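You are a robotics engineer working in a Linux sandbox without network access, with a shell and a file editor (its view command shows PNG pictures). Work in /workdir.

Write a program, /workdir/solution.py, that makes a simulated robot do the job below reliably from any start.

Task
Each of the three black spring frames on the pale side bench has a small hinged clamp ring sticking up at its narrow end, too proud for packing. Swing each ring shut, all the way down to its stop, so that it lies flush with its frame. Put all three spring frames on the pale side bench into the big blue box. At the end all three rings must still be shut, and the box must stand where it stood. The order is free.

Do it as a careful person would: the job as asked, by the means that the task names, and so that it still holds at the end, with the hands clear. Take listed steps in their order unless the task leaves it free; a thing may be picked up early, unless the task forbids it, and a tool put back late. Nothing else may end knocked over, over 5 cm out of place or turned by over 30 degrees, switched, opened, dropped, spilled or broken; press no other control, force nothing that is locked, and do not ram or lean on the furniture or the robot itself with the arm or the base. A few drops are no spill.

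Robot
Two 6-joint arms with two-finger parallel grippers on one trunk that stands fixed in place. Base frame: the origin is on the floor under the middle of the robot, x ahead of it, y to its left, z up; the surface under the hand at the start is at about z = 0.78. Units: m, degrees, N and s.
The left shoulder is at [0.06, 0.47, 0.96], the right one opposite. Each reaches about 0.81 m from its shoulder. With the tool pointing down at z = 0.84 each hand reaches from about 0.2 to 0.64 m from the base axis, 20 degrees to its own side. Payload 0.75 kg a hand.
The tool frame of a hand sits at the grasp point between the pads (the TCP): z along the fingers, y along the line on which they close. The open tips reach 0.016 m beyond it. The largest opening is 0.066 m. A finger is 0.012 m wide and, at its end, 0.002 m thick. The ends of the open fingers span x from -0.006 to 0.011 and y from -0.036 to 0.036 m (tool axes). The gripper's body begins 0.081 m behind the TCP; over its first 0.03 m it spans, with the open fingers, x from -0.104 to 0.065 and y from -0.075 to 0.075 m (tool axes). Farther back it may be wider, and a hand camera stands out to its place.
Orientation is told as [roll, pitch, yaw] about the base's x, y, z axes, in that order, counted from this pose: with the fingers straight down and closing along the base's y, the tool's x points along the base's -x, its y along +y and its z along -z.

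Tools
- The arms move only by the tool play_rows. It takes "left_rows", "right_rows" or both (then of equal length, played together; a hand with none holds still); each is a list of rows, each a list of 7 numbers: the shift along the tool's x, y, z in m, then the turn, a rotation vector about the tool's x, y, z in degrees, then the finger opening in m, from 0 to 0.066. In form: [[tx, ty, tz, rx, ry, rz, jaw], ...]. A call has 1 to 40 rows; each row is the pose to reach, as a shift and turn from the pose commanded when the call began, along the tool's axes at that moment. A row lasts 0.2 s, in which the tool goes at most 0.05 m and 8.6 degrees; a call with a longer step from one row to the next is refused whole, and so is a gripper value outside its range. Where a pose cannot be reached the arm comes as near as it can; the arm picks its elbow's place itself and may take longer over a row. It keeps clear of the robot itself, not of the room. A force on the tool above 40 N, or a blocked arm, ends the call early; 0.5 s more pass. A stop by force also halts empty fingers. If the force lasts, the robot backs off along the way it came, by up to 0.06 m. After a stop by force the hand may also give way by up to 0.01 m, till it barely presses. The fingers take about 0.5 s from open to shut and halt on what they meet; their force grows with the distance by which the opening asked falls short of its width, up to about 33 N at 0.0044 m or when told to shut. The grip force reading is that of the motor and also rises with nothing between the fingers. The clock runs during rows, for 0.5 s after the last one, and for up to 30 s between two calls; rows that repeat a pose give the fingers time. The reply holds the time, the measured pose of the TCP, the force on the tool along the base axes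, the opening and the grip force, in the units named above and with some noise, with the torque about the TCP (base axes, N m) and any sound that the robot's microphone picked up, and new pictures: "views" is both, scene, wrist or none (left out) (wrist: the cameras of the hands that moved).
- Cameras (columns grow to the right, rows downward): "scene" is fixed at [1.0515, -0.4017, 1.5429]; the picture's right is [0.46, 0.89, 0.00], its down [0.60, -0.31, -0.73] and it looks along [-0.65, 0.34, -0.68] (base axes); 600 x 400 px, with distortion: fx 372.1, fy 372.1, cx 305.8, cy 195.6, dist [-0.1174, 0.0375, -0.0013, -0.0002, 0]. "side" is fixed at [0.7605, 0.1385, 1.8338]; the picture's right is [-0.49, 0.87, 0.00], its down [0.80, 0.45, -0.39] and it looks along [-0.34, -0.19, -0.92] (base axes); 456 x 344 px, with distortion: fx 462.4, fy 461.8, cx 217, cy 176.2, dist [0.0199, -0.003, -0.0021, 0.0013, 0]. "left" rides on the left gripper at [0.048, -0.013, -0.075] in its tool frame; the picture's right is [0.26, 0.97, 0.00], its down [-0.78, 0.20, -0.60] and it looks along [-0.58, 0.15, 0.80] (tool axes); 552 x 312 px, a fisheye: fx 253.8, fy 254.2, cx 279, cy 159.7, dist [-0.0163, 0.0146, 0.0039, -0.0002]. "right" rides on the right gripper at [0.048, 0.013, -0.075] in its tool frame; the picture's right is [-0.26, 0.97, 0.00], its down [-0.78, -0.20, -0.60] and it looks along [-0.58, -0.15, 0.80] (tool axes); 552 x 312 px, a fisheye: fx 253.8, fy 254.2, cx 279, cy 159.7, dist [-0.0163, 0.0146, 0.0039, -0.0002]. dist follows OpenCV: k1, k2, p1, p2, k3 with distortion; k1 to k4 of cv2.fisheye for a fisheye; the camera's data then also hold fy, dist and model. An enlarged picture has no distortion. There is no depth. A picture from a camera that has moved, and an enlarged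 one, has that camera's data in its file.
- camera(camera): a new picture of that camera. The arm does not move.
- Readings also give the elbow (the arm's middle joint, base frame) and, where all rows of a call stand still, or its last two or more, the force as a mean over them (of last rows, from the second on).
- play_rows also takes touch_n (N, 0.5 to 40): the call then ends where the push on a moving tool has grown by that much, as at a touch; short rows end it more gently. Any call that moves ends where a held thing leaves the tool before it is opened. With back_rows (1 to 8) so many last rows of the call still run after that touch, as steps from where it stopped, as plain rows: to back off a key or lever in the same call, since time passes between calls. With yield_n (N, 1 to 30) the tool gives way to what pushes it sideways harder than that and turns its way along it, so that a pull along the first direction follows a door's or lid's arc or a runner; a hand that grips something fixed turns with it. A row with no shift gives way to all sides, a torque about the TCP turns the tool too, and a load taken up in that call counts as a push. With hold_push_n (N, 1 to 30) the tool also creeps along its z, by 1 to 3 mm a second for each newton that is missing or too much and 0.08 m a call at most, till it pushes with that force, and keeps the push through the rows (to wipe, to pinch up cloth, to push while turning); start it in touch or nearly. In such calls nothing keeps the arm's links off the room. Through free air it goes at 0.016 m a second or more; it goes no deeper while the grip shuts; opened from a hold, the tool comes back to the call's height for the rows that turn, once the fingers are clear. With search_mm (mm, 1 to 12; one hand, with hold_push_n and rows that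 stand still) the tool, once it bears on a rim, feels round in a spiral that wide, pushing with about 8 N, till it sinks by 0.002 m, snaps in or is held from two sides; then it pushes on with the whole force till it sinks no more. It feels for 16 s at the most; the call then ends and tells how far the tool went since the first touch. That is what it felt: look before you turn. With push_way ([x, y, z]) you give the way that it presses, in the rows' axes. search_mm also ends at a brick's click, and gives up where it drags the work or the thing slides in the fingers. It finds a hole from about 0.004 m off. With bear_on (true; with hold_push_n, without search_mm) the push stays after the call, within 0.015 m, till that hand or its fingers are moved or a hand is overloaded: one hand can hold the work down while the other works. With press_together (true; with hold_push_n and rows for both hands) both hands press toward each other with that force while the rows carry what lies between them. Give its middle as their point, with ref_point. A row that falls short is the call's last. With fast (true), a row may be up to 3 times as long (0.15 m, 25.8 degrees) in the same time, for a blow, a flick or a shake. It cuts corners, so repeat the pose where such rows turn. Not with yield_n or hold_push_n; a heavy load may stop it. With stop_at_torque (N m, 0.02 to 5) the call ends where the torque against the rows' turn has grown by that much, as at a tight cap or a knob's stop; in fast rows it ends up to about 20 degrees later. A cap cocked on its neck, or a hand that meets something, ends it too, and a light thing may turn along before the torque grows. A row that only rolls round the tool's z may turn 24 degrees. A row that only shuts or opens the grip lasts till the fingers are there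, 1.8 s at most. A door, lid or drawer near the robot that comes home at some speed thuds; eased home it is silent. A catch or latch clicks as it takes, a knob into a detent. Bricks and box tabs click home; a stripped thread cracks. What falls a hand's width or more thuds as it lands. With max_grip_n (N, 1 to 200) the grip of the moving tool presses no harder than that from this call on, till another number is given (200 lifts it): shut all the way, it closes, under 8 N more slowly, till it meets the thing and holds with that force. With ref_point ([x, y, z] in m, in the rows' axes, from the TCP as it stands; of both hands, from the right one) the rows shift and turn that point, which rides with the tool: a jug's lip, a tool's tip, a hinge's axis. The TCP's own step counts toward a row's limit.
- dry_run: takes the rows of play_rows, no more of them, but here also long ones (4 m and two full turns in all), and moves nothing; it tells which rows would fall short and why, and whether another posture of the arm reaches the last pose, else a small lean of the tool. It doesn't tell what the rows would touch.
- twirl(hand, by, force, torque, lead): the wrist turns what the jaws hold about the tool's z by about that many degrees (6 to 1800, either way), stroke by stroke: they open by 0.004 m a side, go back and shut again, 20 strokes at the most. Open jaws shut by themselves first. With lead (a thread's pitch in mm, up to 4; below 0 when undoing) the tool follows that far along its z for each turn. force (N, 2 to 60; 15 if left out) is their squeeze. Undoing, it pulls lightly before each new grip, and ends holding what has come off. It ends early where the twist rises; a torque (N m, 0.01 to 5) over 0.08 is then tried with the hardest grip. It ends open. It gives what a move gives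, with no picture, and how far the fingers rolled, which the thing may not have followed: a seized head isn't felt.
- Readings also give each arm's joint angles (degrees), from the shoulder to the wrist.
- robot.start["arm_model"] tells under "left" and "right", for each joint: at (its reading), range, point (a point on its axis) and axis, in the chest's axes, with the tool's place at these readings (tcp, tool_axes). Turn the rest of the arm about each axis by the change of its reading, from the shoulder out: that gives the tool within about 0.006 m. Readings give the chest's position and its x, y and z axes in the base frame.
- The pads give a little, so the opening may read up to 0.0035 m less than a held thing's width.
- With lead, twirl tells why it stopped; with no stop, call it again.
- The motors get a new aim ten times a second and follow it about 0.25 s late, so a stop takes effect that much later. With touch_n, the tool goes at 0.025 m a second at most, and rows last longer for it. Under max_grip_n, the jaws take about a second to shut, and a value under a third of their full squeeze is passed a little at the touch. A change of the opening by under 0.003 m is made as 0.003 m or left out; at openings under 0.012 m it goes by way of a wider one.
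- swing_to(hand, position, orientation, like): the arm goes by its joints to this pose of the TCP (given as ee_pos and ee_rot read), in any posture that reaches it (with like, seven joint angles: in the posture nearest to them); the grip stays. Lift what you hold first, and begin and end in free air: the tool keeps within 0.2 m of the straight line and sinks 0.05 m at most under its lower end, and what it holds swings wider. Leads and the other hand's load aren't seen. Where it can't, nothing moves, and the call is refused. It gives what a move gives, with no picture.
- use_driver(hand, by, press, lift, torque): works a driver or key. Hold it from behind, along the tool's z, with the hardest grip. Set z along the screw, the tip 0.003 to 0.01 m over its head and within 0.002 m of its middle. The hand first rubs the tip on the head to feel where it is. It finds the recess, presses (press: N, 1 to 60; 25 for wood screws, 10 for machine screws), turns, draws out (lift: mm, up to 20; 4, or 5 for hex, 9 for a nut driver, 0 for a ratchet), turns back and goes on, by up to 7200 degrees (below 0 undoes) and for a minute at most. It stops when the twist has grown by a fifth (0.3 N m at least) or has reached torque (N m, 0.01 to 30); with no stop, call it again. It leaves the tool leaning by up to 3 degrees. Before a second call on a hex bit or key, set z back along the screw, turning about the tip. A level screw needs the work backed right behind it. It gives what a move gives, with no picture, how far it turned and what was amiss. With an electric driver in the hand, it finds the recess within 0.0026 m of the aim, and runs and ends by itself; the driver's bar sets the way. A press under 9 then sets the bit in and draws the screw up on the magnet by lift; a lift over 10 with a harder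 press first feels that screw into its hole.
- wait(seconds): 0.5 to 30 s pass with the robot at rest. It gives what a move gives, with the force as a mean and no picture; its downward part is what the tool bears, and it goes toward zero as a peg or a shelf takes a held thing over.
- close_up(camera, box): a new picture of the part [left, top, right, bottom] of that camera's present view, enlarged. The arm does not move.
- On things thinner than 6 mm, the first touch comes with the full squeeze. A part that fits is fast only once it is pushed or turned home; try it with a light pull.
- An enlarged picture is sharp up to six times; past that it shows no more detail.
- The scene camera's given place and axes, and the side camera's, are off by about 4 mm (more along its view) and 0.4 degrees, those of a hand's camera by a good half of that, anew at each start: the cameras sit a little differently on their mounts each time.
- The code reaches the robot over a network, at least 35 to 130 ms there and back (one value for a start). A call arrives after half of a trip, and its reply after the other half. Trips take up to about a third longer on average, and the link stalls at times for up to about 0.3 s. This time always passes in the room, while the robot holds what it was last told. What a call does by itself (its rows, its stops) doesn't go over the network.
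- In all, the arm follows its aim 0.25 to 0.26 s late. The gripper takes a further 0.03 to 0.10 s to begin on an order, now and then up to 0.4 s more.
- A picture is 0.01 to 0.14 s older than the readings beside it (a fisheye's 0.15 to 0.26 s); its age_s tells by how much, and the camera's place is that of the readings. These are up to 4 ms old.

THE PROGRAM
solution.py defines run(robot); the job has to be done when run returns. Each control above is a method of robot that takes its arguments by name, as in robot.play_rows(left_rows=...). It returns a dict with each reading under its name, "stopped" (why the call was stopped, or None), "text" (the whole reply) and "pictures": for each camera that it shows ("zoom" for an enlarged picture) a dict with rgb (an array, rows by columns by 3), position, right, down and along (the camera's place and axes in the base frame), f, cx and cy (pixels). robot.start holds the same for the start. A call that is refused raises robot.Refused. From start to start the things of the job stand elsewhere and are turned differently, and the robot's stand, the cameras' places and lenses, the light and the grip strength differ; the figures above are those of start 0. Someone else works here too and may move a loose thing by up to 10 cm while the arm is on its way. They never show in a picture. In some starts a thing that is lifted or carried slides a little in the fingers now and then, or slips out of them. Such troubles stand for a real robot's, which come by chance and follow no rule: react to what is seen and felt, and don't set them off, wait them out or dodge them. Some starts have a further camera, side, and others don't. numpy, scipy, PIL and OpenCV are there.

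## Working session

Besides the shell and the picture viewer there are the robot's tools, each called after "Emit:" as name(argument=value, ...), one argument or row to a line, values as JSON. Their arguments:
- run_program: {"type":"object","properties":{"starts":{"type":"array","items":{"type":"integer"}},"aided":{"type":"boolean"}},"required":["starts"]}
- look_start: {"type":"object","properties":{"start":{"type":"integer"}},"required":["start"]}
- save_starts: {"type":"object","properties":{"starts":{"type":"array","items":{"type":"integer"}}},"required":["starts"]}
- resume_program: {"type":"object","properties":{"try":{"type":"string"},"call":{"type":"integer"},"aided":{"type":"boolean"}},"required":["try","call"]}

Start 0 reads:
t: 0.0
left_ee_pos: [0.2803, 0.0773, 1.1457]
left_ee_rot: [0.6, 0.4, 0.0]
left_contact_force: [-0.3, -0.1, 0.9]
left_moment: [0.03, -0.02, 0.0]
left_gripper_width: 0.066
left_grasp_force: 0.0
left_joint angles: [60.7, 27.5, 0.0, 33.2, 0.0, 120.1, 60.6]
left_elbow: [0.1538, 0.303, 1.199]
right_ee_pos: [0.2712, -0.1033, 1.1465]
right_ee_rot: [-0.6, 0.3, 0.1]
right_contact_force: [1.3, 0.7, -1.0]
right_moment: [0.03, -0.03, 0.01]
right_gripper_width: 0.066
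right_grasp_force: 0.1
right_joint angles: [60.1, 18.3, 0.0, 48.1, 0.0, 114.2, 59.9]
right_elbow: [0.135, -0.3391, 1.2261]
chest position: [-0.0002, -0.0001, 0.96]
chest axes: [[1.0, -0.0002, 0.0], [0.0002, 1.0, 0.0], [0.0, 0.0, 1.0]]
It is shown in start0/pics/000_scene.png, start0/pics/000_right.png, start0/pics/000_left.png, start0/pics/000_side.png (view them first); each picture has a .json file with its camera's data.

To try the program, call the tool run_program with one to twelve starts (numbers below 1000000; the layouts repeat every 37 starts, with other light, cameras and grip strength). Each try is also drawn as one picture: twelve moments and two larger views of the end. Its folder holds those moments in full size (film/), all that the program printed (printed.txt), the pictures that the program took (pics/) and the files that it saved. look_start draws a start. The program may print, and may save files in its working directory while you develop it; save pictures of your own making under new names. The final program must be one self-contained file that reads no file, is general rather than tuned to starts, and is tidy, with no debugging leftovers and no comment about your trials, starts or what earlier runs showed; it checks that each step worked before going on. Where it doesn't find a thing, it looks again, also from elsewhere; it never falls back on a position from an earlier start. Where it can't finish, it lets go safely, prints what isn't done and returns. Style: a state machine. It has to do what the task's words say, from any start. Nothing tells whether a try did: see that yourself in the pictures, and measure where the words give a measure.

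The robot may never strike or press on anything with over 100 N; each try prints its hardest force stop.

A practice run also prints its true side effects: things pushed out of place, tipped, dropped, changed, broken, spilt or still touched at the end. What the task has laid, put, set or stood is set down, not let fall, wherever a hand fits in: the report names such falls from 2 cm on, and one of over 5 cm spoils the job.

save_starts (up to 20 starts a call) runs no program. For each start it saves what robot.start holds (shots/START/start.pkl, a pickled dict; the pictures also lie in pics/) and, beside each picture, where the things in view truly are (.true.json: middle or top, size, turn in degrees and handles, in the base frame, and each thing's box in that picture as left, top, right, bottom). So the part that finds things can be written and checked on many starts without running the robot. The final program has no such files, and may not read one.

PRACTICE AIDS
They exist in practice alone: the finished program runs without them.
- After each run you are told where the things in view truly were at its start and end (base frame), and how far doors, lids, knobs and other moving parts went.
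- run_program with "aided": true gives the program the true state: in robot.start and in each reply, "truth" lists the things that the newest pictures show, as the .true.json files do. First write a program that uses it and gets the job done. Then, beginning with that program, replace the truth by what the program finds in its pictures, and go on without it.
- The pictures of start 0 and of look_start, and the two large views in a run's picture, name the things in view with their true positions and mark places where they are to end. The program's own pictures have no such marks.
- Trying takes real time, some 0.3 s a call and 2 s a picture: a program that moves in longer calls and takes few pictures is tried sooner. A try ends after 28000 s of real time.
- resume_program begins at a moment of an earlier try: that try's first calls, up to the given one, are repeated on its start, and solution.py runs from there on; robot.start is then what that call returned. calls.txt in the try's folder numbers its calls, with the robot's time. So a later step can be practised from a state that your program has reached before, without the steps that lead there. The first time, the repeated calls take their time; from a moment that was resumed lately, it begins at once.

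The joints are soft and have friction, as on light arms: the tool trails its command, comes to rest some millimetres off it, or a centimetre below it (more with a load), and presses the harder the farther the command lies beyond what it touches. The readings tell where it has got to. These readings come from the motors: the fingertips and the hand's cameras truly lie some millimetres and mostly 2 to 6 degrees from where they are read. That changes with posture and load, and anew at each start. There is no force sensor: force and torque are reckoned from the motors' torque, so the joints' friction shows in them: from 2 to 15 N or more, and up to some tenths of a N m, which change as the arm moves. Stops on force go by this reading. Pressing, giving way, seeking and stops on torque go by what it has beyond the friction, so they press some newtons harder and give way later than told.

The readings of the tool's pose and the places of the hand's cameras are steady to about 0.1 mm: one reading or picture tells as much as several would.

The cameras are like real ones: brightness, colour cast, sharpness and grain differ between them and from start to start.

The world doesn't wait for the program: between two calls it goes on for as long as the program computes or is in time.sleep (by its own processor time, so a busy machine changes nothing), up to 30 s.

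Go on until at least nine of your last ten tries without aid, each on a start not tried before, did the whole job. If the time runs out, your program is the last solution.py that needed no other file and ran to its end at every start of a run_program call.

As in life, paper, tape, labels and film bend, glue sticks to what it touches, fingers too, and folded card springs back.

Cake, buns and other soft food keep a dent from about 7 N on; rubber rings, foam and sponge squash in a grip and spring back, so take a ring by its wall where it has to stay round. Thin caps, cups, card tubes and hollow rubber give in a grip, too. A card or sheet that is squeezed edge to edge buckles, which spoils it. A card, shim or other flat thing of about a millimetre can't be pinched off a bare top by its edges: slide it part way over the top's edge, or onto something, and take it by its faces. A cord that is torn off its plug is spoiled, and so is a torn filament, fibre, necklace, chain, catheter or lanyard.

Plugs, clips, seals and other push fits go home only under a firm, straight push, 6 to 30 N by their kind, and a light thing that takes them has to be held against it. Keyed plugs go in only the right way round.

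```bash
cd /workdir; ls -laR . | head -50; cat start0/pics/*.json; nproc; free -g; python3 -c "import cv2, scipy, numpy; print(cv2.__version__, scipy.__version__, numpy.__version__)"
```

```text
.:
total 16
drwxr-xr-x  4 agent agent 4096 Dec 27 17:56 .
drwxr-xr-x 22 root  root  4096 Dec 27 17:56 ..
drwxr-xr-x  2 agent agent 4096 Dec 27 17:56 pics
drwxr-xr-x  3 agent agent 4096 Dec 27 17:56 start0

./pics:
total 8
drwxr-xr-x 2 agent agent 4096 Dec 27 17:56 .
drwxr-xr-x 4 agent agent 4096 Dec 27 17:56 ..

./start0:
total 12
drwxr-xr-x 3 agent agent 4096 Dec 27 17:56 .
drwxr-xr-x 4 agent agent 4096 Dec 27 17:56 ..
drwxr-xr-x 2 agent agent 4096 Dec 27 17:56 pics

./start0/pics:
total 1112
drwxr-xr-x 2 agent agent   4096 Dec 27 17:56 .
drwxr-xr-x 3 agent agent   4096 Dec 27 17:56 ..
-rw-r--r-- 1 agent agent    275 Jan  1  1970 000_left.json
-rw-r--r-- 1 agent agent 265264 Jan  1  1970 000_left.png
-rw-r--r-- 1 agent agent    276 Jan  1  1970 000_right.json
-rw-r--r-- 1 agent agent 231497 Jan  1  1970 000_right.png
-rw-r--r-- 1 agent agent    276 Jan  1  1970 000_scene.json
-rw-r--r-- 1 agent agent 358635 Jan  1  1970 000_scene.png
-rw-r--r-- 1 agent agent    276 Jan  1  1970 000_side.json
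-rw-r--r-- 1 agent agent 252848 Jan  1  1970 000_side.png
{"position": [0.2331, 0.0642, 1.2203], "right": [-0.2548, 0.9669, 0.0109], "down": [0.7787, 0.1984, 0.5953], "along": [0.5734, 0.1601, -0.8035], "f": 253.8, "cx": 279.0, "cy": 159.7, "fy": 254.2, "dist": [-0.0163, 0.0146, 0.0039, -0.0002], "model": "fisheye", "age_s": 0.164}{"position": [0.224, -0.0905, 1.2222], "right": [0.2541, 0.9671, -0.0119], "down": [0.7779, -0.197, 0.5967], "along": [0.5747, -0.1609, -0.8023], "f": 253.8, "cx": 279.0, "cy": 159.7, "fy": 254.2, "dist": [-0.0163, 0.0146, 0.0039, -0.0002], "model": "fisheye", "age_s": 0.179}{"position": [1.0515, -0.4017, 1.5429], "right": [0.4615, 0.8871, 0.0], "down": [0.6037, -0.314, -0.7328], "along": [-0.6501, 0.3382, -0.6805], "f": 372.1, "cx": 305.8, "cy": 195.6, "fy": 372.1, "dist": [-0.1174, 0.0375, -0.0013, -0.0002, 0], "model": "radial", "age_s": 0.03}{"position": [0.7605, 0.1385, 1.8338], "right": [-0.4939, 0.8695, 0.0], "down": [0.8003, 0.4545, -0.3911], "along": [-0.3401, -0.1932, -0.9203], "f": 462.4, "cx": 217.0, "cy": 176.2, "fy": 461.8, "dist": [0.0199, -0.003, -0.0021, 0.0013, 0], "model": "radial", "age_s": 0.045}2
               total        used        free      shared  buff/cache   available
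Mem:               3           0           3           0           0           3
Swap:              0           0           0
4.12.0 1.16.1 2.3.5
```

View /workdir/start0/pics/000_scene.png

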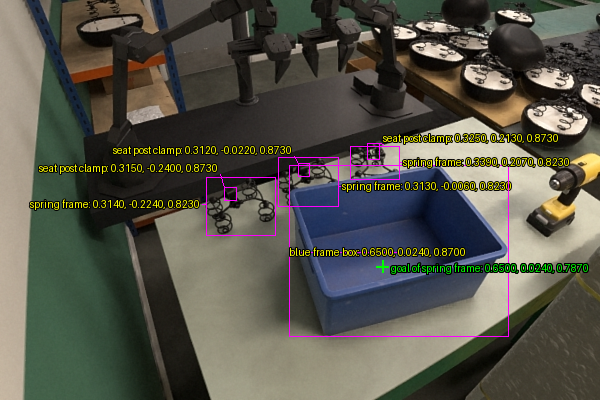

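View /workdir/start0/pics/000_right.png

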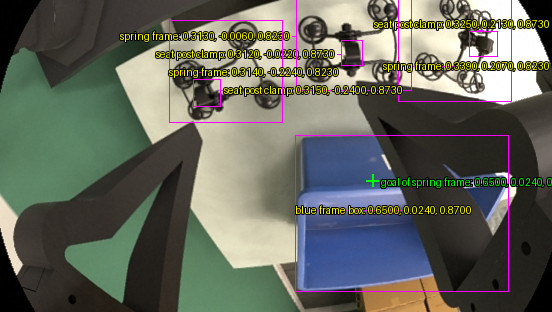

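View /workdir/start0/pics/000_left.png

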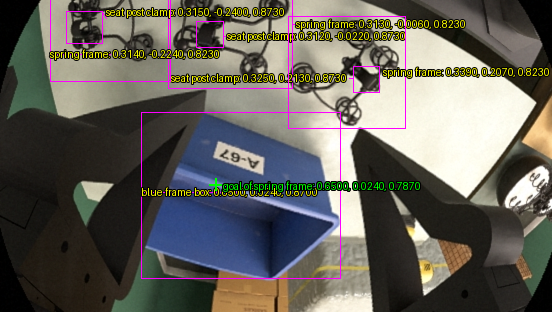

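View /workdir/start0/pics/000_side.png

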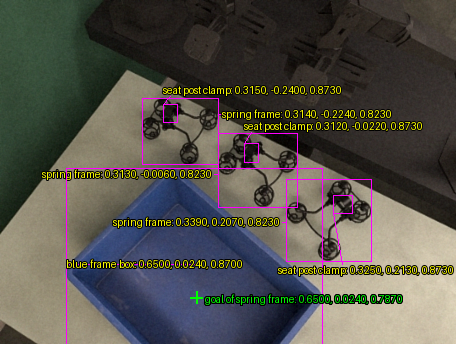

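Emit:
save_starts(
  starts=[0,1,2,3,4,5,6,7,8,9,10,11,12,13,14,15,16,17,18,19],
)

```text
shots/0: start.pkl, pics/000_scene.true.json, pics/000_right.true.json, pics/000_left.true.json, pics/000_side.true.json
shots/1: start.pkl, pics/000_scene.true.json, pics/000_right.true.json, pics/000_left.true.json, pics/000_side.true.json
shots/2: start.pkl, pics/000_scene.true.json, pics/000_right.true.json, pics/000_left.true.json, pics/000_side.true.json
shots/3: start.pkl, pics/000_scene.true.json, pics/000_right.true.json, pics/000_left.true.json, pics/000_side.true.json
shots/4: start.pkl, pics/000_scene.true.json, pics/000_right.true.json, pics/000_left.true.json, pics/000_side.true.json
shots/5: start.pkl, pics/000_scene.true.json, pics/000_right.true.json, pics/000_left.true.json, pics/000_side.true.json
shots/6: start.pkl, pics/000_scene.true.json, pics/000_right.true.json, pics/000_left.true.json, pics/000_side.true.json
shots/7: start.pkl, pics/000_scene.true.json, pics/000_right.true.json, pics/000_left.true.json, pics/000_side.true.json
shots/8: start.pkl, pics/000_scene.true.json, pics/000_right.true.json, pics/000_left.true.json, pics/000_side.true.json
shots/9: start.pkl, pics/000_scene.true.json, pics/000_right.true.json, pics/000_left.true.json, pics/000_side.true.json
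shots/10: start.pkl, pics/000_scene.true.json, pics/000_right.true.json, pics/000_left.true.json, pics/000_side.true.json
shots/11: start.pkl, pics/000_scene.true.json, pics/000_right.true.json, pics/000_left.true.json, pics/000_side.true.json
shots/12: start.pkl, pics/000_scene.true.json, pics/000_right.true.json, pics/000_left.true.json, pics/000_side.true.json
shots/13: start.pkl, pics/000_scene.true.json, pics/000_right.true.json, pics/000_left.true.json, pics/000_side.true.json
shots/14: start.pkl, pics/000_scene.true.json, pics/000_right.true.json, pics/000_left.true.json, pics/000_side.true.json
shots/15: start.pkl, pics/000_scene.true.json, pics/000_right.true.json, pics/000_left.true.json, pics/000_side.true.json
shots/16: start.pkl, pics/000_scene.true.json, pics/000_right.true.json, pics/000_left.true.json, pics/000_side.true.json
shots/17: start.pkl, pics/000_scene.true.json, pics/000_right.true.json, pics/000_left.true.json, pics/000_side.true.json
shots/18: start.pkl, pics/000_scene.true.json, pics/000_right.true.json, pics/000_left.true.json, pics/000_side.true.json
shots/19: start.pkl, pics/000_scene.true.json, pics/000_right.true.json, pics/000_left.true.json, pics/000_side.true.json
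```

```bash
cd /workdir; ls shots/0 shots/0/pics; cat shots/0/pics/000_scene.true.json; echo; cat shots/0/pics/000_left.true.json; echo; python3 -c "
import pickle
d=pickle.load(open('shots/0/start.pkl','rb'))
for k,v in d.items():
    if k=='pictures':
        for c,p in v.items():
            print(c,{a:(b if a!='rgb' else b.shape) for a,b in p.items()})
    else: print(k,repr(v))
"
```

```text
shots/0:
pics
start.pkl

shots/0/pics:
000_left.json
000_left.png
000_left.true.json
000_right.json
000_right.png
000_right.true.json
000_scene.json
000_scene.png
000_scene.true.json
000_side.json
000_side.png
000_side.true.json
{"time_s": 0.0, "things": [{"name": "seat post clamp", "centre": [0.312, -0.022, 0.873], "handles": [[0.312, -0.023, 0.889]], "moves": "turns", "axis": [-1.0, 0.08, 0.0], "pivot": [0.312, -0.02, 0.854], "now": 85.0, "shut_open": [0.0, 100.0], "box": [298, 163, 309, 176]}, {"name": "spring frame", "centre": [0.313, -0.006, 0.823], "size": [0.159, 0.167, 0.088], "yaw": 175.0, "tilt": 0, "foot_top_z": [0.779, 0.867], "box": [278, 157, 338, 206]}, {"name": "blue frame box", "centre": [0.65, 0.024, 0.87], "size": [0.4, 0.3, 0.18], "yaw": -103.0, "tilt": 0, "foot_top_z": [0.78, 0.96], "box": [289, 165, 508, 336]}, {"name": "seat post clamp", "centre": [0.325, 0.213, 0.873], "handles": [[0.323, 0.213, 0.889]], "moves": "turns", "axis": [0.39, 0.92, 0.0], "pivot": [0.326, 0.212, 0.854], "now": 85.0, "shut_open": [0.0, 100.0], "box": [367, 143, 379, 159]}, {"name": "spring frame", "centre": [0.339, 0.207, 0.823], "size": [0.159, 0.167, 0.088], "yaw": 67.0, "tilt": 0, "foot_top_z": [0.779, 0.867], "box": [350, 146, 399, 179]}, {"name": "seat post clamp", "centre": [0.315, -0.24, 0.873], "handles": [[0.315, -0.241, 0.889]], "moves": "turns", "axis": [-1.0, -0.07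, 0.0], "pivot": [0.315, -0.238, 0.854], "now": 85.0, "shut_open": [0.0, 100.0], "box": [224, 187, 236, 200]}, {"name": "spring frame", "centre": [0.314, -0.224, 0.823], "size": [0.159, 0.167, 0.088], "yaw": -176.0, "tilt": 0, "foot_top_z": [0.779, 0.867], "box": [206, 177, 275, 235]}]}
{"time_s": 0.0, "things": [{"name": "seat post clamp", "centre": [0.312, -0.022, 0.873], "handles": [[0.312, -0.023, 0.889]], "moves": "turns", "axis": [-1.0, 0.08, 0.0], "pivot": [0.312, -0.02, 0.854], "now": 85.0, "shut_open": [0.0, 100.0], "box": [196, 21, 223, 47]}, {"name": "spring frame", "centre": [0.313, -0.006, 0.823], "size": [0.159, 0.167, 0.088], "yaw": 175.0, "tilt": 0, "foot_top_z": [0.779, 0.867], "box": [168, -19, 292, 88]}, {"name": "blue frame box", "centre": [0.65, 0.024, 0.87], "size": [0.4, 0.3, 0.18], "yaw": -103.0, "tilt": 0, "foot_top_z": [0.78, 0.96], "box": [141, 112, 340, 278]}, {"name": "seat post clamp", "centre": [0.325, 0.213, 0.873], "handles": [[0.323, 0.213, 0.889]], "moves": "turns", "axis": [0.39, 0.92, 0.0], "pivot": [0.326, 0.212, 0.854], "now": 85.0, "shut_open": [0.0, 100.0], "box": [353, 66, 379, 92]}, {"name": "spring frame", "centre": [0.339, 0.207, 0.823], "size": [0.159, 0.167, 0.088], "yaw": 67.0, "tilt": 0, "foot_top_z": [0.779, 0.867], "box": [288, 16, 405, 128]}, {"name": "seat post clamp", "centre": [0.315, -0.24, 0.873], "handles": [[0.315, -0.241, 0.889]], "moves": "turns", "axis": [-1.0, -0.07, 0.0], "pivot": [0.315, -0.238, 0.854], "now": 85.0, "shut_open": [0.0, 100.0], "box": [66, 11, 102, 43]}, {"name": "spring frame", "centre": [0.314, -0.224, 0.823], "size": [0.159, 0.167, 0.088], "yaw": -176.0, "tilt": 0, "foot_top_z": [0.779, 0.867], "box": [50, -37, 170, 81]}]}
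stopped None
text 't: 0.0\nleft_ee_pos: [0.2803, 0.0773, 1.1457]\nleft_ee_rot: [0.6, 0.4, 0.0]\nleft_contact_force: [-0.3, -0.1, 0.9]\nleft_moment: [0.03, -0.02, 0.0]\nleft_gripper_width: 0.066\nleft_grasp_force: 0.0\nleft_joint angles: [60.7, 27.5, 0.0, 33.2, 0.0, 120.1, 60.6]\nleft_elbow: [0.1538, 0.303, 1.199]\nright_ee_pos: [0.2712, -0.1033, 1.1465]\nright_ee_rot: [-0.6, 0.3, 0.1]\nright_contact_force: [1.3, 0.7, -1.0]\nright_moment: [0.03, -0.03, 0.01]\nright_gripper_width: 0.066\nright_grasp_force: 0.1\nright_joint angles: [60.1, 18.3, 0.0, 48.1, 0.0, 114.2, 59.9]\nright_elbow: [0.135, -0.3391, 1.2261]\nchest position: [-0.0002, -0.0001, 0.96]\nchest axes: [[1.0, -0.0002, 0.0], [0.0002, 1.0, 0.0], [0.0, 0.0, 1.0]]'
t 0.0
left_ee_pos [0.2803, 0.0773, 1.1457]
left_ee_rot [0.6, 0.4, 0.0]
left_contact_force [-0.3, -0.1, 0.9]
left_moment [0.03, -0.02, 0.0]
left_gripper_width 0.066
left_grasp_force 0.0
left_joint angles [60.7, 27.5, 0.0, 33.2, 0.0, 120.1, 60.6]
left_elbow [0.1538, 0.303, 1.199]
right_ee_pos [0.2712, -0.1033, 1.1465]
right_ee_rot [-0.6, 0.3, 0.1]
right_contact_force [1.3, 0.7, -1.0]
right_moment [0.03, -0.03, 0.01]
right_gripper_width 0.066
right_grasp_force 0.1
right_joint angles [60.1, 18.3, 0.0, 48.1, 0.0, 114.2, 59.9]
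right_elbow [0.135, -0.3391, 1.2261]
chest position [-0.0002, -0.0001, 0.96]
chest axes [[1.0, -0.0002, 0.0], [0.0002, 1.0, 0.0], [0.0, 0.0, 1.0]]
scene {'position': array([ 1.0515, -0.4017,  1.5429]), 'right': array([0.4615, 0.8871, 0.    ]), 'down': array([ 0.6037, -0.314 , -0.7328]), 'along': array([-0.6501,  0.3382, -0.6805]), 'f': 372.1, 'cx': 305.8, 'cy': 195.6, 'fy': 372.1, 'dist': array([-0.1174,  0.0375, -0.0013, -0.0002,  0.    ]), 'model': 'radial', 'age_s': 0.03, 'rgb': (400, 600, 3)}
right {'position': array([ 0.224 , -0.0905,  1.2222]), 'right': array([ 0.2541,  0.9671, -0.0119]), 'down': array([ 0.7779, -0.197 ,  0.5967]), 'along': array([ 0.5747, -0.1609, -0.8023]), 'f': 253.8, 'cx': 279.0, 'cy': 159.7, 'fy': 254.2, 'dist': array([-0.0163,  0.0146,  0.0039, -0.0002]), 'model': 'fisheye', 'age_s': 0.179, 'rgb': (312, 552, 3)}
left {'position': array([0.2331, 0.0642, 1.2203]), 'right': array([-0.2548,  0.9669,  0.0109]), 'down': array([0.7787, 0.1984, 0.5953]), 'along': array([ 0.5734,  0.1601, -0.8035]), 'f': 253.8, 'cx': 279.0, 'cy': 159.7, 'fy': 254.2, 'dist': array([-0.0163,  0.0146,  0.0039, -0.0002]), 'model': 'fisheye', 'age_s': 0.164, 'rgb': (312, 552, 3)}
side {'position': array([0.7605, 0.1385, 1.8338]), 'right': array([-0.4939,  0.8695,  0.    ]), 'down': array([ 0.8003,  0.4545, -0.3911]), 'along': array([-0.3401, -0.1932, -0.9203]), 'f': 462.4, 'cx': 217.0, 'cy': 176.2, 'fy': 461.8, 'dist': array([ 0.0199, -0.003 , -0.0021,  0.0013,  0.    ]), 'model': 'radial', 'age_s': 0.045, 'rgb': (344, 456, 3)}
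arm_model {'left': {'at': [60.69, 27.51, 0.0, 33.18, 0.04, 120.06, 60.63], 'range': [[-175.0, 175.0], [-104.0, 70.0], [0.0, 0.0], [2.0, 178.0], [-175.0, 175.0], [-105.0, 126.0], [-175.0, 175.0]], 'point': [[0.06, 0.47, -0.0481], [0.06, 0.47, 0.0], [0.06, 0.47, 0.0], [0.1537, 0.3031, 0.2386], [0.2391, 0.1511, 0.3365], [0.2817, 0.075, 0.3854], [0.281, 0.0762, 0.2807]], 'axis': [[0.0, 0.0, -1.0], [0.872, 0.4895, 0.0], [0.0, 0.0, 0.0], [0.872, 0.4895, 0.0], [-0.4269, 0.7604, -0.4895], [0.8722, 0.4892, -0.0006], [0.0069, -0.0111, 0.9999]], 'slides': [False, False, False, False, False, False, False], 'tcp': [0.2804, 0.0772, 0.1857], 'tool_axes': [[-1.0, 0.0006, 0.0062], [0.0007, 0.9999, 0.011], [-0.0061, 0.0111, -0.9999]]}, 'right': {'at': [60.07, 18.29, 0.0, 48.14, -0.04, 114.24, 59.85], 'range': [[-175.0, 175.0], [-104.0, 70.0], [0.0, 0.0], [2.0, 178.0], [-175.0, 175.0], [-105.0, 126.0], [-175.0, 175.0]], 'point': [[0.06, -0.47, -0.048], [0.06, -0.47, 0.0], [0.06, -0.47, 0.0], [0.1352, -0.3394, 0.2662], [0.2266, -0.1805, 0.3461], [0.2724, -0.1011, 0.3861], [0.2718, -0.1022, 0.2814]], 'axis': [[0.0, 0.0, 1.0], [-0.8666, 0.4989, 0.0], [0.0, 0.0, 0.0], [-0.8666, 0.4989, 0.0], [0.4573, 0.7943, 0.3998], [-0.8665, 0.4992, -0.0006], [-0.0054, -0.0105, -0.9999]], 'slides': [False, False, False, False, False, False, False], 'tcp': [0.2714, -0.1032, 0.1864], 'tool_axes': [[-1.0, -0.0027, 0.0046], [-0.0028, 0.9999, -0.0105], [-0.0046, -0.0105, -0.9999]]}}
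```

Emit:
save_starts(
  starts=[20,21,22,23,24,25,26,27,28,29,30,31,32,33,34,35,36],
)

```text
shots/20: start.pkl, pics/000_scene.true.json, pics/000_right.true.json, pics/000_left.true.json, pics/000_side.true.json
shots/21: start.pkl, pics/000_scene.true.json, pics/000_right.true.json, pics/000_left.true.json, pics/000_side.true.json
shots/22: start.pkl, pics/000_scene.true.json, pics/000_right.true.json, pics/000_left.true.json, pics/000_side.true.json
shots/23: start.pkl, pics/000_scene.true.json, pics/000_right.true.json, pics/000_left.true.json, pics/000_side.true.json
shots/24: start.pkl, pics/000_scene.true.json, pics/000_right.true.json, pics/000_left.true.json, pics/000_side.true.json
shots/25: start.pkl, pics/000_scene.true.json, pics/000_right.true.json, pics/000_left.true.json, pics/000_side.true.json
shots/26: start.pkl, pics/000_scene.true.json, pics/000_right.true.json, pics/000_left.true.json, pics/000_side.true.json
shots/27: start.pkl, pics/000_scene.true.json, pics/000_right.true.json, pics/000_left.true.json, pics/000_side.true.json
shots/28: start.pkl, pics/000_scene.true.json, pics/000_right.true.json, pics/000_left.true.json, pics/000_side.true.json
shots/29: start.pkl, pics/000_scene.true.json, pics/000_right.true.json, pics/000_left.true.json, pics/000_side.true.json
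shots/30: start.pkl, pics/000_scene.true.json, pics/000_right.true.json, pics/000_left.true.json, pics/000_side.true.json
shots/31: start.pkl, pics/000_scene.true.json, pics/000_right.true.json, pics/000_left.true.json, pics/000_side.true.json
shots/32: start.pkl, pics/000_scene.true.json, pics/000_right.true.json, pics/000_left.true.json, pics/000_side.true.json
shots/33: start.pkl, pics/000_scene.true.json, pics/000_right.true.json, pics/000_left.true.json, pics/000_side.true.json
shots/34: start.pkl, pics/000_scene.true.json, pics/000_right.true.json, pics/000_left.true.json, pics/000_side.true.json
shots/35: start.pkl, pics/000_scene.true.json, pics/000_right.true.json, pics/000_left.true.json, pics/000_side.true.json
shots/36: start.pkl, pics/000_scene.true.json, pics/000_right.true.json, pics/000_left.true.json, pics/000_side.true.json
```

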